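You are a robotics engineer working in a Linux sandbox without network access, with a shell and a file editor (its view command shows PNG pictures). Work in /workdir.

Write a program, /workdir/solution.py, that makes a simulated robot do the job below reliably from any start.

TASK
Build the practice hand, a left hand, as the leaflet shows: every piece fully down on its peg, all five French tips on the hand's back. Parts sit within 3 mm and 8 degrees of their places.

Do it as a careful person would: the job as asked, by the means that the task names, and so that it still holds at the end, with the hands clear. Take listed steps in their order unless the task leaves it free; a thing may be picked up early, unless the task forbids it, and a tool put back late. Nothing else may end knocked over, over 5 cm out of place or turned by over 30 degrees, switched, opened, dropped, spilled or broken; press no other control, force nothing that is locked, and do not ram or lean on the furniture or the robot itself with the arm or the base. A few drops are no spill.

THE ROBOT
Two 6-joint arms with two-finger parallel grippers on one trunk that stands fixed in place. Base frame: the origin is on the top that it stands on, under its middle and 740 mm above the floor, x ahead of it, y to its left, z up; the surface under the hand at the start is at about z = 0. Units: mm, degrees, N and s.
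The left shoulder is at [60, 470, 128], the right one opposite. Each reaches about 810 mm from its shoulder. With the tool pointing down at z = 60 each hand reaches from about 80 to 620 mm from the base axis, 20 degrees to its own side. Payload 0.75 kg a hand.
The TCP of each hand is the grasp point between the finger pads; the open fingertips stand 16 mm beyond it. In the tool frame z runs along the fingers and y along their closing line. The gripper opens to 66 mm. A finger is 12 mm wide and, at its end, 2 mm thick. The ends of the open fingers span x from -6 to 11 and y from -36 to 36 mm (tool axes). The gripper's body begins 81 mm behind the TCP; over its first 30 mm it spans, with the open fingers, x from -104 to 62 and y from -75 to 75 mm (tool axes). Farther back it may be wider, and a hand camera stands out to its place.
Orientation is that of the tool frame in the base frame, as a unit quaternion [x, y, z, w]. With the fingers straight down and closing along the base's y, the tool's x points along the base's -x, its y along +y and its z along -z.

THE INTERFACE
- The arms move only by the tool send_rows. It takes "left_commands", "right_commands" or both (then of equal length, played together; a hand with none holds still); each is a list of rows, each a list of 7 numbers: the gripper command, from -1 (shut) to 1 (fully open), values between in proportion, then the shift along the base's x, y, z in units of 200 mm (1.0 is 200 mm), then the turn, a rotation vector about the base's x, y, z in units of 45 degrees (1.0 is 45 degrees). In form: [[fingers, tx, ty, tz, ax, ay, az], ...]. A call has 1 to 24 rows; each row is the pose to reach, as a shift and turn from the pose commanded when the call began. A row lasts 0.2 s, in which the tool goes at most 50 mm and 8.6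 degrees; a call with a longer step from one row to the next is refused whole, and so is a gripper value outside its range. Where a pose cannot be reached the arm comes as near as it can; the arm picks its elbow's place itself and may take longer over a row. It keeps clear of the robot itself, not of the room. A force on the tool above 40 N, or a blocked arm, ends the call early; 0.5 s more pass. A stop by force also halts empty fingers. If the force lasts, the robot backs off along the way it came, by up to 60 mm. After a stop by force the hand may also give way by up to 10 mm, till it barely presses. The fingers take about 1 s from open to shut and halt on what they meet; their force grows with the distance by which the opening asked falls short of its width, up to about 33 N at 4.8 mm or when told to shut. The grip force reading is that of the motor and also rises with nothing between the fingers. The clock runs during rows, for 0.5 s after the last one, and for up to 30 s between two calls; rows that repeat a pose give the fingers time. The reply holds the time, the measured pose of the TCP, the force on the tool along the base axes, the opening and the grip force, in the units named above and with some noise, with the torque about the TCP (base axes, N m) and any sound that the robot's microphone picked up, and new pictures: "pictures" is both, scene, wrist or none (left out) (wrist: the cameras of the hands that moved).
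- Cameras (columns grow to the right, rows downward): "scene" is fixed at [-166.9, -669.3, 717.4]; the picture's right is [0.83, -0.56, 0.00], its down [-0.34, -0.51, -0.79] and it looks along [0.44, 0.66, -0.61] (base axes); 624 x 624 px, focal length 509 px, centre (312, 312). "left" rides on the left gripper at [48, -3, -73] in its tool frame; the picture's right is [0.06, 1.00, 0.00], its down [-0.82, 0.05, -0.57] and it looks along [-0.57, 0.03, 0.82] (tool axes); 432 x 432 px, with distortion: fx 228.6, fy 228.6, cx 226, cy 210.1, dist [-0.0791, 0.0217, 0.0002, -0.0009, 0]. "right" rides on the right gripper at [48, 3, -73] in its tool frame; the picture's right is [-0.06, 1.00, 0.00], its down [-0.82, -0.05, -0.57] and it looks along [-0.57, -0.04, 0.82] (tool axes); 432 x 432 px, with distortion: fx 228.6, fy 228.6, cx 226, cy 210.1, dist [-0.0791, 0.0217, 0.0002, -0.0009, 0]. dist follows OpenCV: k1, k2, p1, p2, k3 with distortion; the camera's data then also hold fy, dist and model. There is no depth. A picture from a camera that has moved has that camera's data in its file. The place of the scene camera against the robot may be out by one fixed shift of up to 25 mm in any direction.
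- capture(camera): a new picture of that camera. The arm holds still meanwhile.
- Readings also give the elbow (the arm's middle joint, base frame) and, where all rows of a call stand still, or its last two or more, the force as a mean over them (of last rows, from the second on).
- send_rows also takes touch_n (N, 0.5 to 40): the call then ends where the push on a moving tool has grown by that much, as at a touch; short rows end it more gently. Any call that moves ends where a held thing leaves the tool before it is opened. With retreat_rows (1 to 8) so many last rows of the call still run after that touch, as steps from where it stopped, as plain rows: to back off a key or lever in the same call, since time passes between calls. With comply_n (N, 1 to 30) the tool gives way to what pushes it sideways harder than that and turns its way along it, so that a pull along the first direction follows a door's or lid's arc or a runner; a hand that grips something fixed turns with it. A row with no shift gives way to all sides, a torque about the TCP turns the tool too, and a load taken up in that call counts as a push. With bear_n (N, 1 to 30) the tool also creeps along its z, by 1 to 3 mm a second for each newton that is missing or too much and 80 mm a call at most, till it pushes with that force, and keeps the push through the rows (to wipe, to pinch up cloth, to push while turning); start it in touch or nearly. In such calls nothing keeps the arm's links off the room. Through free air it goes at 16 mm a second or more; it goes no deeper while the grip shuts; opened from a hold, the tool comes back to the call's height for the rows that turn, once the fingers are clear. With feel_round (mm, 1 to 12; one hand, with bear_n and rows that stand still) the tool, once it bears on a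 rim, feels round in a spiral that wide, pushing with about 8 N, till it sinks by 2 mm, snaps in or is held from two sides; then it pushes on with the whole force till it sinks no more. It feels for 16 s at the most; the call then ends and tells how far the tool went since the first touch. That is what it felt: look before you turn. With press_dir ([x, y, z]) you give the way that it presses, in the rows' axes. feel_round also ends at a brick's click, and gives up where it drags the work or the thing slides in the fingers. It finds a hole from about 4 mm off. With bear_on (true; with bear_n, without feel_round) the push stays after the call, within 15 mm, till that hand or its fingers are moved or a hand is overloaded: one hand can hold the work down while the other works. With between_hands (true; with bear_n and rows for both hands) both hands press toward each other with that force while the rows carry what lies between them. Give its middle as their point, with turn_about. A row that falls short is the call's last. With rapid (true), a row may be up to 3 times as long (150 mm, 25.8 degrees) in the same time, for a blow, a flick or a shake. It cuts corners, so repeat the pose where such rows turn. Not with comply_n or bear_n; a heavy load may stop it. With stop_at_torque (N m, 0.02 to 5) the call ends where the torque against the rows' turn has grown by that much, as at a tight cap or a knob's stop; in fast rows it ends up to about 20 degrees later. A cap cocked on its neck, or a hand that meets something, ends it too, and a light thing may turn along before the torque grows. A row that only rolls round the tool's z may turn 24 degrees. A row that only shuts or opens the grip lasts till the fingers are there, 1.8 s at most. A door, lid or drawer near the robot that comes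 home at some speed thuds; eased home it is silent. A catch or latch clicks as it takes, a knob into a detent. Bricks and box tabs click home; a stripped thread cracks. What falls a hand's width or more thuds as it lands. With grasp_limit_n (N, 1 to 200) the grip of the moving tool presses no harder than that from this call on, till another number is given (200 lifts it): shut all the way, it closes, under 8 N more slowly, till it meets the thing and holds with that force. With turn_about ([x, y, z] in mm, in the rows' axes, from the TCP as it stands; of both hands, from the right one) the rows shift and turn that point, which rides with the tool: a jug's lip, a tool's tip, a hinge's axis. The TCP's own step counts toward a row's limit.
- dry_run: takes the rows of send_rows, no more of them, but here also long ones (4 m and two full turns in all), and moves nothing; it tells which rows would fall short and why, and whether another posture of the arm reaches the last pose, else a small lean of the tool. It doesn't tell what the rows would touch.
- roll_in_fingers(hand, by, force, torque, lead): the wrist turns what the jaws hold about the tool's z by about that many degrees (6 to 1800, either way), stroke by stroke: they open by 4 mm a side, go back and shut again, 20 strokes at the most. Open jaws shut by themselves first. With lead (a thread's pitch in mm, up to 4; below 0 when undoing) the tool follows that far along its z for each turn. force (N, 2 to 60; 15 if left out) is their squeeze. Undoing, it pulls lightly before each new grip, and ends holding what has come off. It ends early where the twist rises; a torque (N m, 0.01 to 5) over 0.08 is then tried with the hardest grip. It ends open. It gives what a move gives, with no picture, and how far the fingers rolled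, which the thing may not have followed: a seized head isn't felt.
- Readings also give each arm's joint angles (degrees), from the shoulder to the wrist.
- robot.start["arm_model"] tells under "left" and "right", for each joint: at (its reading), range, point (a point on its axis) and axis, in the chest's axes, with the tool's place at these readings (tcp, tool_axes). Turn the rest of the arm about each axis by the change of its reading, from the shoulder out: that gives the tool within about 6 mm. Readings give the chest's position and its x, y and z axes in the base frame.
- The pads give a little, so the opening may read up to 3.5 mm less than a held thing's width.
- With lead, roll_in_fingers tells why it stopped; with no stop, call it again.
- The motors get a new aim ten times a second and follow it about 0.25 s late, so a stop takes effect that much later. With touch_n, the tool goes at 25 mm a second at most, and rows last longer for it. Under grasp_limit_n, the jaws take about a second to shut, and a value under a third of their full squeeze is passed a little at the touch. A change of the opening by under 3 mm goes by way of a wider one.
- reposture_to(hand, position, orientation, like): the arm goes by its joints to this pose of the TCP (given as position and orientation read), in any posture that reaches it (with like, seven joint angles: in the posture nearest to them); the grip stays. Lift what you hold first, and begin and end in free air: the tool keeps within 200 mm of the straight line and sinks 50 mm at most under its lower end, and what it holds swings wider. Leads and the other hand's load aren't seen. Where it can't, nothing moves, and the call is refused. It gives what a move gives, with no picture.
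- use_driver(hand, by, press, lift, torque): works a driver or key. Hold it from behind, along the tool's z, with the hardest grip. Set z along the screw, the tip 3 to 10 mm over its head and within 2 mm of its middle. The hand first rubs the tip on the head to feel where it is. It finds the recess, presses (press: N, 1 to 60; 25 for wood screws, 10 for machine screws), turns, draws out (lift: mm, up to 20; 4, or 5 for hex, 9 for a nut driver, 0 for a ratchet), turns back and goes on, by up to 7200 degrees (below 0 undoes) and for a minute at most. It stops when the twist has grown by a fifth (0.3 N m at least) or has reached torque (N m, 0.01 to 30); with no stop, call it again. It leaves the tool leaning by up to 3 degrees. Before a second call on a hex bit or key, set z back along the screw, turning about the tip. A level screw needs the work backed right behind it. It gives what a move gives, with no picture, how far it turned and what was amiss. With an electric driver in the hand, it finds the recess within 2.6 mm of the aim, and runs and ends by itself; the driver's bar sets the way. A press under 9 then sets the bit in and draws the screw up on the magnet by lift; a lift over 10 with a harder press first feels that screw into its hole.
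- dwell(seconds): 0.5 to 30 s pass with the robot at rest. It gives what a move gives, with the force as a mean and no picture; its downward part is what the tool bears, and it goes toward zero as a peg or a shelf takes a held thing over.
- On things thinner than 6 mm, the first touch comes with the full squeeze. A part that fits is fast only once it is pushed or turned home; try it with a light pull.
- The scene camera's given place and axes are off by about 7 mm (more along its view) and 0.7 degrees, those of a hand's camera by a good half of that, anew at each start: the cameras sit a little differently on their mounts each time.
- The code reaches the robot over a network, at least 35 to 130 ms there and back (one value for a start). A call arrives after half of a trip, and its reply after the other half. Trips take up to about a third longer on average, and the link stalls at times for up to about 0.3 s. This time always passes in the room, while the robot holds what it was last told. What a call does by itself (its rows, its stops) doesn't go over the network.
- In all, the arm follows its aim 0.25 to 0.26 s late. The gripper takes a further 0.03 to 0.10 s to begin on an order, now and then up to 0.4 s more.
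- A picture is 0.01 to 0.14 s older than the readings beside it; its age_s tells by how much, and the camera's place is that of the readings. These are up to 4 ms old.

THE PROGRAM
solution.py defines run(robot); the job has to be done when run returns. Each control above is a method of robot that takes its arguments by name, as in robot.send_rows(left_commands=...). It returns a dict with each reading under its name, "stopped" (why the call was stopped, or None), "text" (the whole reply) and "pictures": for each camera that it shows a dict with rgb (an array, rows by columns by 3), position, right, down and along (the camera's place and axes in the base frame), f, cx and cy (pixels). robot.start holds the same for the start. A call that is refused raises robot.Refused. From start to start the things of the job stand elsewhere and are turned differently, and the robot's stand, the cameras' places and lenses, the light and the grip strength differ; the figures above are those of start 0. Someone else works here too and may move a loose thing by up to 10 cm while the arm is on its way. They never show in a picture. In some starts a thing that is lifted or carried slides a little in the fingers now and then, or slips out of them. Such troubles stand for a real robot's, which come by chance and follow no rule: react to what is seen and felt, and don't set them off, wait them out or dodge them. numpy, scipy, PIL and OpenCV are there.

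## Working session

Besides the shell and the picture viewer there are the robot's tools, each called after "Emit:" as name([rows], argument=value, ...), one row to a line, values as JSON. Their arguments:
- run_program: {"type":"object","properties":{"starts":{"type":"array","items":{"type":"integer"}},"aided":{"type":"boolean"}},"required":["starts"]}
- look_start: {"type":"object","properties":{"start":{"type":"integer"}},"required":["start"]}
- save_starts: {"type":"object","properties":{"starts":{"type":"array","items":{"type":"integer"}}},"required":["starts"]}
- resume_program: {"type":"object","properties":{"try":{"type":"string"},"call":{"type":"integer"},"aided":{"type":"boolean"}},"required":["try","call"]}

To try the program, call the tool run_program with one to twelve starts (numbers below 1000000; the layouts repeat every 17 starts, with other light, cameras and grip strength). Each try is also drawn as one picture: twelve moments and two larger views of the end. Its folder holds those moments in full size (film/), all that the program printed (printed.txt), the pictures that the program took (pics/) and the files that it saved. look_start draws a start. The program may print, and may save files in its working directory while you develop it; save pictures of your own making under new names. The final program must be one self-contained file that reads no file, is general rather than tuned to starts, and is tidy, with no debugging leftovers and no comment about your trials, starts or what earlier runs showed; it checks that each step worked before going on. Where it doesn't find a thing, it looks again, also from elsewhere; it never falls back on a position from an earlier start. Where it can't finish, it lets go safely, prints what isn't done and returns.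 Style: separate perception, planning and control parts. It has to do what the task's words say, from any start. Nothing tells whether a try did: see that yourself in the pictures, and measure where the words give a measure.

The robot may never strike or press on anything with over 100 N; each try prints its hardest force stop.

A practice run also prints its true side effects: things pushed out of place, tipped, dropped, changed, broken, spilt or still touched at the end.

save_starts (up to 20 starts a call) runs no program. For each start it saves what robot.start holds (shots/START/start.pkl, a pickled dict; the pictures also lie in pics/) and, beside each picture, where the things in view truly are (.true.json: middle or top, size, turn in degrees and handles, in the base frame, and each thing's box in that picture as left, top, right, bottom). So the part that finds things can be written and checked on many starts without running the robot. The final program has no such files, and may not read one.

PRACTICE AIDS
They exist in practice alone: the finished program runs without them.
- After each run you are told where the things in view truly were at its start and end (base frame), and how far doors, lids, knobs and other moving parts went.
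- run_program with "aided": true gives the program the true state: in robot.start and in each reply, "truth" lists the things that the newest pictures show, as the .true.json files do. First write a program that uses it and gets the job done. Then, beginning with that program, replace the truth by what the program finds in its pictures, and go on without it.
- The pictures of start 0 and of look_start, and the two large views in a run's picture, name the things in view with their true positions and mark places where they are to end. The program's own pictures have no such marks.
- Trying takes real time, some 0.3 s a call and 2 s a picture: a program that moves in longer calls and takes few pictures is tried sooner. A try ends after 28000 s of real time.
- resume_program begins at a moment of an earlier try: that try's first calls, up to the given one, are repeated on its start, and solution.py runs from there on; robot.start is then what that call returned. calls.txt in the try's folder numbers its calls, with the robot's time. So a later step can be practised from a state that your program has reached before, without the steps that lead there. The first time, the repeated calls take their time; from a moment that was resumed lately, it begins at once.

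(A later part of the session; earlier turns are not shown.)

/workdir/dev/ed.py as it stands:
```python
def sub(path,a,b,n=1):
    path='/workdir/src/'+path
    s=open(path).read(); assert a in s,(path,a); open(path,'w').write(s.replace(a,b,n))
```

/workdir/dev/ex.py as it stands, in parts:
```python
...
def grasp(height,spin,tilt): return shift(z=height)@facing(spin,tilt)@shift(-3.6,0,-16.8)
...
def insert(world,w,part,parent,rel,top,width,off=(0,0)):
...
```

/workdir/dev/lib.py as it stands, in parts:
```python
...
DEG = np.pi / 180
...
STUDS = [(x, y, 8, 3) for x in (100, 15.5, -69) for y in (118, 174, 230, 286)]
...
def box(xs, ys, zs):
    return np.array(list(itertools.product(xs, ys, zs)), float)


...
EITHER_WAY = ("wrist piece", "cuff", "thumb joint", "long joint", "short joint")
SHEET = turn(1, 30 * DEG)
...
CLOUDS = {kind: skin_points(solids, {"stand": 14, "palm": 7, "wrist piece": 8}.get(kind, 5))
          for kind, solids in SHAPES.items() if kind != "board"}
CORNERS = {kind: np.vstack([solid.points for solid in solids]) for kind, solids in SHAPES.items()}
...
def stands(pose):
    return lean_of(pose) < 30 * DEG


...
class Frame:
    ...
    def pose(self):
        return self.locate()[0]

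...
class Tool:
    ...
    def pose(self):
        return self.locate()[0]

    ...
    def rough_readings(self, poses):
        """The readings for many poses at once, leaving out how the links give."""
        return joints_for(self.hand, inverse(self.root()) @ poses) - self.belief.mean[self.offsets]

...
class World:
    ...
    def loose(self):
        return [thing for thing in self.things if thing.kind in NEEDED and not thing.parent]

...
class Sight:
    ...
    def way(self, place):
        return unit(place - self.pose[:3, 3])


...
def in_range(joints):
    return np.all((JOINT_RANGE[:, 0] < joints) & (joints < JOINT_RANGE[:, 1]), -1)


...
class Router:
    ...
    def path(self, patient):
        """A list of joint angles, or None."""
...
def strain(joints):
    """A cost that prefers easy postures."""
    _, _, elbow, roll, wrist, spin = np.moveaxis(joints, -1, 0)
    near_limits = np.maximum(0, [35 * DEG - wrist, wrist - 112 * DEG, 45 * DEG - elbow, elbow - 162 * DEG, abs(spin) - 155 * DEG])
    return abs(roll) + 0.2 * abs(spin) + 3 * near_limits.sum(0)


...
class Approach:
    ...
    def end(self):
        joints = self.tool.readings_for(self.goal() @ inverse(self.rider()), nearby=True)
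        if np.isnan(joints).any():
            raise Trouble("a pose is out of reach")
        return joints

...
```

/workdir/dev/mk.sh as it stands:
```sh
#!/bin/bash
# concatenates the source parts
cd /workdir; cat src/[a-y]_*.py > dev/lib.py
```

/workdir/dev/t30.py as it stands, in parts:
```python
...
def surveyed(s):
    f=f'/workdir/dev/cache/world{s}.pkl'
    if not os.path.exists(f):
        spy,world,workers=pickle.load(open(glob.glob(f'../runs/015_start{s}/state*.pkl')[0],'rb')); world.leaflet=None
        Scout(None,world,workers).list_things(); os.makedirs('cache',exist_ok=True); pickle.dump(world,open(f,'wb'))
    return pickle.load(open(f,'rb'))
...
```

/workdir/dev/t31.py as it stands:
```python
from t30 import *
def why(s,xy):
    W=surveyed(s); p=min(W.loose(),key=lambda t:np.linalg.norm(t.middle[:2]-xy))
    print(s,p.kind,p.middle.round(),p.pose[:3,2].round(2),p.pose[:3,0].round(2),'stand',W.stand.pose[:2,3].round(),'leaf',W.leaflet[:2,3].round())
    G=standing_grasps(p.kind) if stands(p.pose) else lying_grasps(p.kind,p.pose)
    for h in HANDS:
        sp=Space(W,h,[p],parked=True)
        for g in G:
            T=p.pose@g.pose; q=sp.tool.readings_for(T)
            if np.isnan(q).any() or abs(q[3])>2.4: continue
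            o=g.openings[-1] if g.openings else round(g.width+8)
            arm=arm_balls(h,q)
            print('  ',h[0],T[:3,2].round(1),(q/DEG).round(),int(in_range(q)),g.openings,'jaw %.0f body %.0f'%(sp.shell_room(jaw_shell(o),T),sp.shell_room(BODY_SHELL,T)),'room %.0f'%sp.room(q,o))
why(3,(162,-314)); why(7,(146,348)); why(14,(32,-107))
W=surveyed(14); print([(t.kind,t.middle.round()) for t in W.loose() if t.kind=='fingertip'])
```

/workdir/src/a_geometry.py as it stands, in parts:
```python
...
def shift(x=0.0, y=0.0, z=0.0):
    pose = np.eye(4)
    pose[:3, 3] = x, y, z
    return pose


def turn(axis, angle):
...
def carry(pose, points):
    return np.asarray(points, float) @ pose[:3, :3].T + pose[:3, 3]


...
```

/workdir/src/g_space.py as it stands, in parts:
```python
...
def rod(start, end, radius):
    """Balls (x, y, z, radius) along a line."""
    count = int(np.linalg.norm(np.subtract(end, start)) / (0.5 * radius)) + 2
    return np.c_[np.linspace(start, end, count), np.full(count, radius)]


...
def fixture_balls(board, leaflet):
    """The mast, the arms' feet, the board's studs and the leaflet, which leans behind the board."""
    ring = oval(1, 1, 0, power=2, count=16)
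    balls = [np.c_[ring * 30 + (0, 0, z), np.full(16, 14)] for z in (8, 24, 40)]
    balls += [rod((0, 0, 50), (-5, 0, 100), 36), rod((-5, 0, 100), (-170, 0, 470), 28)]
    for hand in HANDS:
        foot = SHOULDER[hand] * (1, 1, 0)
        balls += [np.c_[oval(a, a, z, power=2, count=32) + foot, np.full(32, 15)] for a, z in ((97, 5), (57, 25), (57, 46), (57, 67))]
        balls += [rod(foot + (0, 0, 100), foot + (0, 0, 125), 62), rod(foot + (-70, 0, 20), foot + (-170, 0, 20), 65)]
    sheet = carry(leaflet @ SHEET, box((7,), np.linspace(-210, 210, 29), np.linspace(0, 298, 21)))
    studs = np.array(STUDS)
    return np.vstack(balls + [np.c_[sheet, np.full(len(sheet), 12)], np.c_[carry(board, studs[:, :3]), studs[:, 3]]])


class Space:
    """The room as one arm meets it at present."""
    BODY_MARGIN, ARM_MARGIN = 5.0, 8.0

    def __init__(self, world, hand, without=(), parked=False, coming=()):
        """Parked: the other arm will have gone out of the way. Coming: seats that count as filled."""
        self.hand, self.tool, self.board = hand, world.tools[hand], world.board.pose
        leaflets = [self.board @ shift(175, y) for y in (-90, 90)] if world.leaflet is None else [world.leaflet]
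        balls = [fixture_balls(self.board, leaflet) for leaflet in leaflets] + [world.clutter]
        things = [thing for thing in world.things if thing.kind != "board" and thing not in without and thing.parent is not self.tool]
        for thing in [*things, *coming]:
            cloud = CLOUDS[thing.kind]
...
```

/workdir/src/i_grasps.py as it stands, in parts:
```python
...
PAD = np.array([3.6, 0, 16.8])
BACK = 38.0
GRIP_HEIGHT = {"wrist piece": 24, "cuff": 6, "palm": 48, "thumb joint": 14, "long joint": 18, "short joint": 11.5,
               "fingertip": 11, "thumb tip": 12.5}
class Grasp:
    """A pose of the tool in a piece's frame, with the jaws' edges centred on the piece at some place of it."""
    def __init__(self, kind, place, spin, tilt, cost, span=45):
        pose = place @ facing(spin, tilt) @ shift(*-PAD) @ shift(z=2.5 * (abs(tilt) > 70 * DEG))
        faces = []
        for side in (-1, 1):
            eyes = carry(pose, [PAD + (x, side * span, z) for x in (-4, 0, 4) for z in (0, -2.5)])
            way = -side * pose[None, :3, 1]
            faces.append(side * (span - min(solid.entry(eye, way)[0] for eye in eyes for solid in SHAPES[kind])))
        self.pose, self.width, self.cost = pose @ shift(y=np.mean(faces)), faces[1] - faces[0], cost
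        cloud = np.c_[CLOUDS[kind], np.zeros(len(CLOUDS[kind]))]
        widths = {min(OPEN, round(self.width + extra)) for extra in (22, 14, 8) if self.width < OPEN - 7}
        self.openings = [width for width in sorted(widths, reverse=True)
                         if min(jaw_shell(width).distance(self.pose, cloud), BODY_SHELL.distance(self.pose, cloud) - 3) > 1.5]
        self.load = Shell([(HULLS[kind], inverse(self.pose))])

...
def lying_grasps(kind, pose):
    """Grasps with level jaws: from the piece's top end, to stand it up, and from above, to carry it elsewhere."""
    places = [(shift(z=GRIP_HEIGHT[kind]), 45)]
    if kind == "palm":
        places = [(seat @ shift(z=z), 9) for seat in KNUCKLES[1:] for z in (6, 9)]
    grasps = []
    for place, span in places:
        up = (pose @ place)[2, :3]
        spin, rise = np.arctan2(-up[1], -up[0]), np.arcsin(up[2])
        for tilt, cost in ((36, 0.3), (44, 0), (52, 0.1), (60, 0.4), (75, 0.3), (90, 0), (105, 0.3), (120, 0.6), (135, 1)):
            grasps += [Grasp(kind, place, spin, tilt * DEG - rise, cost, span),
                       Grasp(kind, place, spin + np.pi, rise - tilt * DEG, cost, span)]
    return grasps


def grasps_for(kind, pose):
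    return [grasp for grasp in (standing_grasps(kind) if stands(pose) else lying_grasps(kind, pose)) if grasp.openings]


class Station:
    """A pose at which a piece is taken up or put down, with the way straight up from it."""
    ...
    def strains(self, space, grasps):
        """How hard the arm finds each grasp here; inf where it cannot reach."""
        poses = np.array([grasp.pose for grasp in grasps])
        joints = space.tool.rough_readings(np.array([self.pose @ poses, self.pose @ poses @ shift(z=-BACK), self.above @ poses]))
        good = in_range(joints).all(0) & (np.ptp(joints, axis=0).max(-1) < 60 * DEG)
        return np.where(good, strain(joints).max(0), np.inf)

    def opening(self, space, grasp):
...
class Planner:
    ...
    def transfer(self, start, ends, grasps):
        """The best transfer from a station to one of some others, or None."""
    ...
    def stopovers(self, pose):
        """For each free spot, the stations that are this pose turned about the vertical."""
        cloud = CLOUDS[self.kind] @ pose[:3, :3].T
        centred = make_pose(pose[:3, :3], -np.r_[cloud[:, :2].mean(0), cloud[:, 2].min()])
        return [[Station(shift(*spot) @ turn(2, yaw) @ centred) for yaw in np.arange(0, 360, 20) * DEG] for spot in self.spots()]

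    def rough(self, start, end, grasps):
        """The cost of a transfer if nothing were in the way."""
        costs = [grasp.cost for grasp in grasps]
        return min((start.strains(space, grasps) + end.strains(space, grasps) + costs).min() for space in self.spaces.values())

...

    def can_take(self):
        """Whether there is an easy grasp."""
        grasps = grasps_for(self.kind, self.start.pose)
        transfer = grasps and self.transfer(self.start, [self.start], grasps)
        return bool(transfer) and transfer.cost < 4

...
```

```bash
cd /workdir; cat > /tmp/e.py <<'E'
import sys; sys.path.insert(0,'/workdir/dev')
from ed import sub
sub('i_grasps.py','''        poses = np.array([grasp.pose for grasp in grasps])
        joints = space.tool.rough_readings(np.array([self.pose @ poses, self.pose @ poses @ shift(z=-BACK), self.above @ poses]))
        good = in_range(joints).all(0) & (np.ptp(joints, axis=0).max(-1) < 60 * DEG)
        return np.where(good, strain(joints).max(0), np.inf)
''','''        if (space, *grasps) not in self.known:
            poses = np.array([grasp.pose for grasp in grasps])
            joints = space.tool.rough_readings(np.array([self.pose @ poses, self.pose @ poses @ shift(z=-BACK), self.above @ poses]))
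            good = in_range(joints).all(0) & (np.ptp(joints, axis=0).max(-1) < 60 * DEG)
            self.known[(space, *grasps)] = np.where(good, strain(joints).max(0), np.inf)
        return self.known[(space, *grasps)]
''')
s=open('/workdir/src/i_grasps.py').read()
a=s.index('    def rough(self'); b=s.index('    def can_take')
s=s[:a]+'''    def rough(self, start, ends, grasps):
        """The cost of the best transfer if nothing were in the way."""
        costs = [grasp.cost for grasp in grasps]
        return min((start.strains(space, grasps) + [end.strains(space, grasps) for end in ends] + costs).min()
                   for space in self.spaces.values())

    def by_way_of(self, grasps, spots, onward_grasps, ends):
        """The cost and the first of the best two transfers that lead to one of the ends."""
        best = (np.inf, None)
        for stations in spots if onward_grasps else ():
            bounds = [self.rough(self.start, [station], grasps) + self.rough(station, ends, onward_grasps) for station in stations]
            for n in np.argsort(bounds)[:6]:
                first = bounds[n] < best[0] - 0.3 and self.transfer(self.start, [stations[n]], grasps)
                second = first and self.transfer(stations[n], ends, onward_grasps)
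                if second and first.cost + second.cost < best[0]:
                    best = first.cost + second.cost, first
        return best

    def to_seat(self, seat):
        """Straight onto the seat, else to stand on a spot from which it can go there, else to lie where it can be stood up."""
        turns, grasps = (0, np.pi) if self.kind in EITHER_WAY else (0,), grasps_for(self.kind, self.start.pose)
        seats = [Station(seat.pose @ turn(2, angle), seat.rise, seat=True) for angle in turns]
        if not grasps:
            return None
        upright = self.stopovers(np.eye(4))
        if stands(self.start.pose):
            direct = self.transfer(self.start, seats, grasps)
            if direct and direct.cost < 3:
                return direct
            cost, first = self.by_way_of(grasps, upright, grasps, seats)
            return direct if direct and direct.cost < cost + 1 else first or self.transfer(self.start, sum(upright, []), grasps)
        upending = [grasp for grasp in grasps if grasp.pose[2, 2] < -0.4]
        first = upending and self.by_way_of(upending, upright, self.upright, seats)[1]
        if first and first.cost < 4:
            return first
        cost, carried = self.by_way_of(grasps, self.stopovers(self.start.pose), upending, [s for spot in upright for s in spot[::2]])
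        return first if first and first.cost < cost + 1 else carried

'''+s[b:]
open('/workdir/src/i_grasps.py','w').write(s)
E
python /tmp/e.py; bash dev/mk.sh; cd dev;  export OMP_NUM_THREADS=1; (python t30.py 1 5 > /tmp/a.txt &  python t30.py 7 14 > /tmp/b.txt; wait); cat /tmp/a.txt /tmp/b.txt | grep -o '[a-z]* \?[a-z]*(ly[^:]*:[^ ]*\|cuff:[^ ]*\|^[0-9]* [0-9]*'; sed -i '/^why(3/,$d' t31.py; echo 'why(0,(437,-289))' >> t31.py; python t31.py | awk 'NR==1 || NR%2==0' | head -50
```

```text
1 10
cuff:r1.3
short j(ly [445. 354.] [1. 0.]):l0.5Lr3.2Ur0.5
5 17
cuff:r4.0
long jo(ly [198. 339.] [-0.  1.]):l1.5Ll0.4Ll1.6Ur0.7
7 9
cuff:r0.9
short j(ly [146. 348.] [-0.1  1. ]):l2.7Lr1.8Ur0.5
 fingert(ly [ 26. 202.] [-0.8 -0.5]):l2.5Ur0.3
14 13
cuff:r0.8
short j(ly [  32. -107.] [-1.   0.1]):r3.2Lr3.6Ur0.3
 fingert(ly [ 36. 180.] [-1.   0.1]):l2.2Ur0.6
0 palm [ 437. -289.   15.] [ 1.    0.   -0.07] [ 0. -1.  0.] stand [278. -10.] leaf [397.  -6.]
   r [-0.6 -0.  -0.8] [ 21.  65.  30.  11. 122.  21.] 0 [16] jaw 9 body -84 room -100
   r [-0.5 -0.  -0.9] [ 22.  54.  47.   8. 108.  19.] 1 [16] jaw 9 body -61 room -66
   r [-0.3 -0.  -1. ] [24. 40. 69.  3. 85. 20.] 1 [] jaw -0 body -34 room -39
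   r [ 0. -0. -1.] [26. 30. 86. -2. 65. 23.] 1 [] jaw -13 body -28 room -33
   r [ 0.3  0.  -1. ] [ 29.  22. 101. -12.  44.  32.] 1 [] jaw -15 body -23 room -28
   r [ 0.5  0.  -0.9] [ 33.  18. 113. -36.  27.  57.] 1 [] jaw -15 body -8 room -15
   r [ 0.7  0.  -0.7] [ 36.  17. 124. -94.  24. 116.] 1 [] jaw -15 body 8 room -15
   r [-0.6 -0.  -0.8] [ 21.  67.  26.  11. 124.  22.] 0 [22, 16] jaw 8 body -87 room -100
   r [-0.5 -0.  -0.9] [ 22.  55.  45.   8. 109.  20.] 1 [22, 16] jaw 9 body -64 room -69
   r [-0.3 -0.  -1. ] [24. 41. 68.  3. 86. 20.] 1 [16] jaw 3 body -37 room -42
   r [ 0. -0. -1.] [26. 31. 85. -2. 65. 23.] 1 [] jaw -13 body -28 room -33
   r [ 0.3  0.  -1. ] [ 29.  23. 100. -12.  45.  32.] 1 [] jaw -15 body -25 room -30
   r [ 0.5  0.  -0.9] [ 33.  18. 113. -36.  27.  57.] 1 [] jaw -15 body -10 room -15
   r [ 0.7  0.  -0.7] [ 36.  18. 123. -93.  23. 116.] 1 [] jaw -15 body 6 room -15
   r [-0.6  0.  -0.8] [ 18.  61.  37.  11. 119.  22.] 1 [30, 22, 16] jaw 8 body -87 room -92
   r [-0.5  0.  -0.9] [ 19.  52.  51.   8. 106.  20.] 1 [30, 22, 16] jaw 9 body -64 room -69
   r [-0.3  0.  -1. ] [21. 39. 72.  4. 84. 21.] 1 [22] jaw 6 body -38 room -43
   r [-0. -0. -1.] [24. 29. 88. -2. 64. 25.] 1 [22] jaw 3 body -15 room -20
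   r [ 0.3 -0.  -1. ] [ 27.  22. 102. -12.  44.  35.] 1 [] jaw 5 body -15 room -20
   r [ 0.5 -0.  -0.9] [ 30.  17. 114. -38.  28.  61.] 1 [] jaw 5 body -14 room -19
   r [ 0.7 -0.  -0.7] [ 34.  17. 124. -92.  25. 117.] 1 [] jaw 5 body 2 room -3
   r [-0.6  0.  -0.8] [ 18.  62.  34.  11. 120.  22.] 1 [30, 22, 16] jaw 8 body -90 room -95
   r [-0.5  0.  -0.9] [ 19.  53.  50.   8. 107.  21.] 1 [30, 22, 16] jaw 9 body -67 room -72
   r [-0.3  0.  -1. ] [21. 40. 71.  3. 84. 21.] 1 [22, 16] jaw 7 body -41 room -46
   r [-0. -0. -1.] [23. 30. 87. -2. 64. 25.] 1 [22, 16] jaw 6 body -15 room -20
   r [ 0.3 -0.  -1. ] [ 27.  22. 102. -12.  44.  34.] 1 [22] jaw 2 body -15 room -20
   r [ 0.5 -0.  -0.9] [ 30.  18. 114. -38.  28.  60.] 1 [] jaw 5 body -15 room -20
   r [ 0.7 -0.  -0.7] [ 34.  17. 124. -92.  25. 117.] 1 [] jaw 5 body -0 room -5
   r [-0.7  0.1 -0.7] [ 14.  65.  34.  16. 125.  26.] 0 [16] jaw 8 body -106 room -100
   r [-0.6  0.1 -0.8] [ 15.  55.  48.  12. 113.  23.] 1 [16] jaw 9 body -85 room -90
   r [-0.5  0.1 -0.9] [ 16.  48.  59.   9. 102.  22.] 1 [16] jaw 9 body -61 room -66
   r [-0.3  0.  -1. ] [18. 36. 77.  4. 81. 24.] 1 [] jaw 8 body -35 room -40
   r [ 0.  0. -1.] [21. 27. 92. -2. 62. 28.] 1 [] jaw 9 body 0 room -5
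   r [ 0.3 -0.  -1. ] [ 25.  20. 105. -14.  44.  40.] 1 [] jaw 8 body 5 room -0
   r [ 0.5 -0.1 -0.9] [ 29.  16. 117. -41.  29.  68.] 1 [] jaw 7 body 5 room -0
   r [ 0.7 -0.1 -0.7] [ 34.  16. 126. -90.  28. 119.] 1 [] jaw 6 body 5 room -0
   r [-0.7  0.1 -0.7] [ 14.  66.  31.  16. 126.  26.] 0 [22, 16] jaw 8 body -109 room -100
   r [-0.6  0.1 -0.8] [ 15.  56.  46.  12. 113.  23.] 1 [22, 16] jaw 9 body -88 room -93
   r [-0.5  0.1 -0.9] [ 16.  49.  58.   9. 102.  22.] 1 [22, 16] jaw 9 body -64 room -69
   r [-0.3  0.  -1. ] [18. 37. 76.  4. 82. 23.] 1 [16] jaw 8 body -38 room -43
   r [ 0.  0. -1.] [21. 27. 91. -2. 62. 28.] 1 [16] jaw 9 body -3 room -8
   r [ 0.3 -0.  -1. ] [ 25.  20. 105. -14.  44.  39.] 1 [] jaw 8 body 5 room -0
   r [ 0.5 -0.1 -0.9] [ 29.  16. 116. -41.  29.  67.] 1 [] jaw 7 body 4 room -1
   r [ 0.7 -0.1 -0.7] [ 33.  16. 125. -90.  28. 119.] 1 [] jaw 6 body 4 room -1
```

```bash
cd /workdir; cat > /tmp/e.py <<'E'
import sys; sys.path.insert(0,'/workdir/dev')
from ed import sub
sub('i_grasps.py','''        first = upending and self.by_way_of(upending, upright, self.upright, seats)[1]
        if first and first.cost < 4:
            return first
        cost, carried = self.by_way_of(grasps, self.stopovers(self.start.pose), upending, [s for spot in upright for s in spot[::2]])
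        return first if first and first.cost < cost + 1 else carried
''','''        first = upending and self.by_way_of(upending, upright, self.upright, seats)[1]
        if upending and not (first and first.cost < 4):
            first = self.transfer(self.start, sum(upright, []), upending)
        if first and first.cost < 4:
            return first
        cost, carried = self.by_way_of(grasps, self.stopovers(self.start.pose), upending, sum(upright, [])[::2])
        return first if first and first.cost < cost + 1 else carried
''')
sub('i_grasps.py','''    places = [(shift(z=GRIP_HEIGHT[kind]), 45)]
    if kind == "palm":
        places = [(seat @ shift(z=z), 9) for seat in KNUCKLES[1:] for z in (6, 9)]
    grasps = []
    for place, span in places:
        up = (pose @ place)[2, :3]
        spin, rise = np.arctan2(-up[1], -up[0]), np.arcsin(up[2])
        for tilt, cost in ((36, 0.3), (44, 0), (52, 0.1), (60, 0.4), (75, 0.3), (90, 0), (105, 0.3), (120, 0.6), (135, 1)):
            grasps += [Grasp(kind, place, spin, tilt * DEG - rise, cost, span),
                       Grasp(kind, place, spin + np.pi, rise - tilt * DEG, cost, span)]
''','''    costs = {36: 0.3, 44: 0, 52: 0.1, 60: 0.4, 75: 0.3, 90: 0, 105: 0.3, 120: 0.6, 135: 1}
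    places = [(shift(z=GRIP_HEIGHT[kind]), 45, costs)]
    if kind == "palm":
        places = [(seat @ shift(z=z), 9, {tilt: costs[tilt] + 0.015 * abs(seat[0, 3]) for tilt in tilts})
                  for seat in KNUCKLES for z, tilts in ((5, (36, 44, 52, 60)), (9, (75, 90, 105)))]
        places.append((shift(z=4), 45, {75: 2, 90: 1.5, 105: 2}))
    grasps = []
    for place, span, tilts in places:
        up = (pose @ place)[2, :3]
        spin, rise = np.arctan2(-up[1], -up[0]), np.arcsin(up[2])
        for tilt, cost in tilts.items():
            grasps += [Grasp(kind, place, spin, tilt * DEG - rise, cost, span),
                       Grasp(kind, place, spin + np.pi, rise - tilt * DEG, cost, span)]
''')
sub('i_grasps.py','''        cloud = np.c_[CLOUDS[kind], np.zeros(len(CLOUDS[kind]))]
''','''        cloud = np.pad(np.vstack([CLOUDS[kind], CORNERS[kind]]), ((0, 0), (0, 1)))
''')
E
python /tmp/e.py; bash dev/mk.sh; cd dev;  export OMP_NUM_THREADS=1; (python t30.py 0 > /tmp/a.txt &  python t30.py 5 > /tmp/b.txt; wait); cat /tmp/a.txt /tmp/b.txt | grep -o '[a-z]* \?[a-z]*(ly[^:]*:[^ ]*\|cuff:[^ ]*\|^[0-9]* [0-9]*'; python - <<'E'
from t30 import *
W=surveyed(0); p=[t for t in W.loose() if t.kind=='palm'][0]
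for g in lying_grasps('palm',p.pose)[::2]: print(carry(g.pose,PAD).round(),round(g.width),g.openings,round(np.arccos(-g.pose[2,2])/DEG),end=';')
E
```

```text
0 4
cuff:r0.9
 palm(ly [ 437. -289.] [1. 0.]):NONE[
long jo(ly [302. 341.] [0. 1.]):l2.8Ur0.5
5 12
cuff:r4.0
long jo(ly [198. 339.] [-0.  1.]):l1.5Lr1.9Ur0.6
[-35.  -0.  79.] 8 [16] 41;[-35.  -0.  79.] 8 [16] 49;[-35.  -0.  79.] 8 [] 57;[-35.  -0.  79.] 8 [] 64;[-36.   2.  82.] 8 [16] 79;[-36.   2.  83.] 8 [] 94;[-36.   2.  84.] 8 [] 109;[-12.  -0.  89.] 8 [16] 40;[-12.  -0.  89.] 8 [16] 48;[-12.  -0.  89.] 8 [] 56;[-12.  -0.  89.] 8 [] 64;[-12.   2.  93.] 8 [16] 79;[-12.   2.  93.] 8 [] 94;[-12.   2.  94.] 8 [] 109;[11. -0. 93.] 8 [30, 22, 16] 40;[11. -0. 93.] 8 [22] 48;[11. -0. 93.] 8 [22] 56;[11. -0. 93.] 8 [22] 64;[11.  2. 97.] 8 [22, 16] 79;[11.  2. 97.] 8 [22, 16] 94;[11.  2. 98.] 8 [22] 109;[34. -0. 88.] 8 [16] 41;[34.  0. 88.] 8 [16] 48;[34.  0. 88.] 8 [] 56;[34. -0. 88.] 8 [] 64;[34.  2. 91.] 8 [16] 79;[34.  2. 92.] 8 [16] 94;[34.  2. 93.] 8 [] 109;[9. 2. 4.] 71 [] 79;[9. 2. 4.] 71 [] 94;[9. 2. 5.] 71 [] 109;
```

```bash
cd /workdir; cat > /tmp/e.py <<'E'
import sys; sys.path.insert(0,'/workdir/dev')
from ed import sub
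sub('i_grasps.py','''        places.append((shift(z=4), 45, {75: 2, 90: 1.5, 105: 2}))
''','')
sub('i_grasps.py','(9, (75, 90, 105)))]','(9.5, (70, 80, 90, 100)))]')
sub('i_grasps.py','{tilt: costs[tilt] + 0.015','{tilt: costs.get(tilt, 0.2) + 0.015')
sub('g_space.py','''    sheet = carry(leaflet @ SHEET, box((7,), np.linspace(-210, 210, 29), np.linspace(0, 298, 21)))
    studs = np.array(STUDS)
    return np.vstack(balls + [np.c_[sheet, np.full(len(sheet), 12)], np.c_[carry(board, studs[:, :3]), studs[:, 3]]])
''','''    sheet = carry(leaflet @ SHEET, box((7,), np.linspace(-203, 203, 28), np.linspace(0, 298, 21)))
    balls += [rod(*carry(leaflet @ SHEET, box((4,), (y,), (0, 300))), 9) for y in (-209, 209)]
    studs = np.array(STUDS)
    return np.vstack(balls + [np.c_[sheet, np.full(len(sheet), 12)], np.c_[carry(board, studs[:, :3]), studs[:, 3]]])
''')
sub('g_space.py','''    BODY_MARGIN, ARM_MARGIN = 5.0, 8.0
''','''    BODY_MARGIN, ARM_MARGIN = 3.0, 8.0
''')
E
python /tmp/e.py; bash dev/mk.sh; cd dev;  export OMP_NUM_THREADS=1; python t30.py 0 | grep -o '[a-z]* \?[a-z]*(ly[^:]*:[^ ]*\|cuff:[^ ]*\|^[0-9]* [0-9]*'; python t31.py | grep -v '\[\]' | awk '$NF>-8'
```

```text
0 6
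cuff:r0.9
 palm(ly [ 437. -289.] [1. 0.]):r3.3Lr2.1Ur0.2
long jo(ly [302. 341.] [0. 1.]):l2.8Ur0.5
   r [-0.2  0.  -1. ] [  19.   32.   83.    2.   75. -155.] 1 [16] jaw 8 body 9 room 6
   r [ 0.  0. -1.] [21. 27. 91. -2. 62. 28.] 1 [16] jaw 9 body -3 room -6
```

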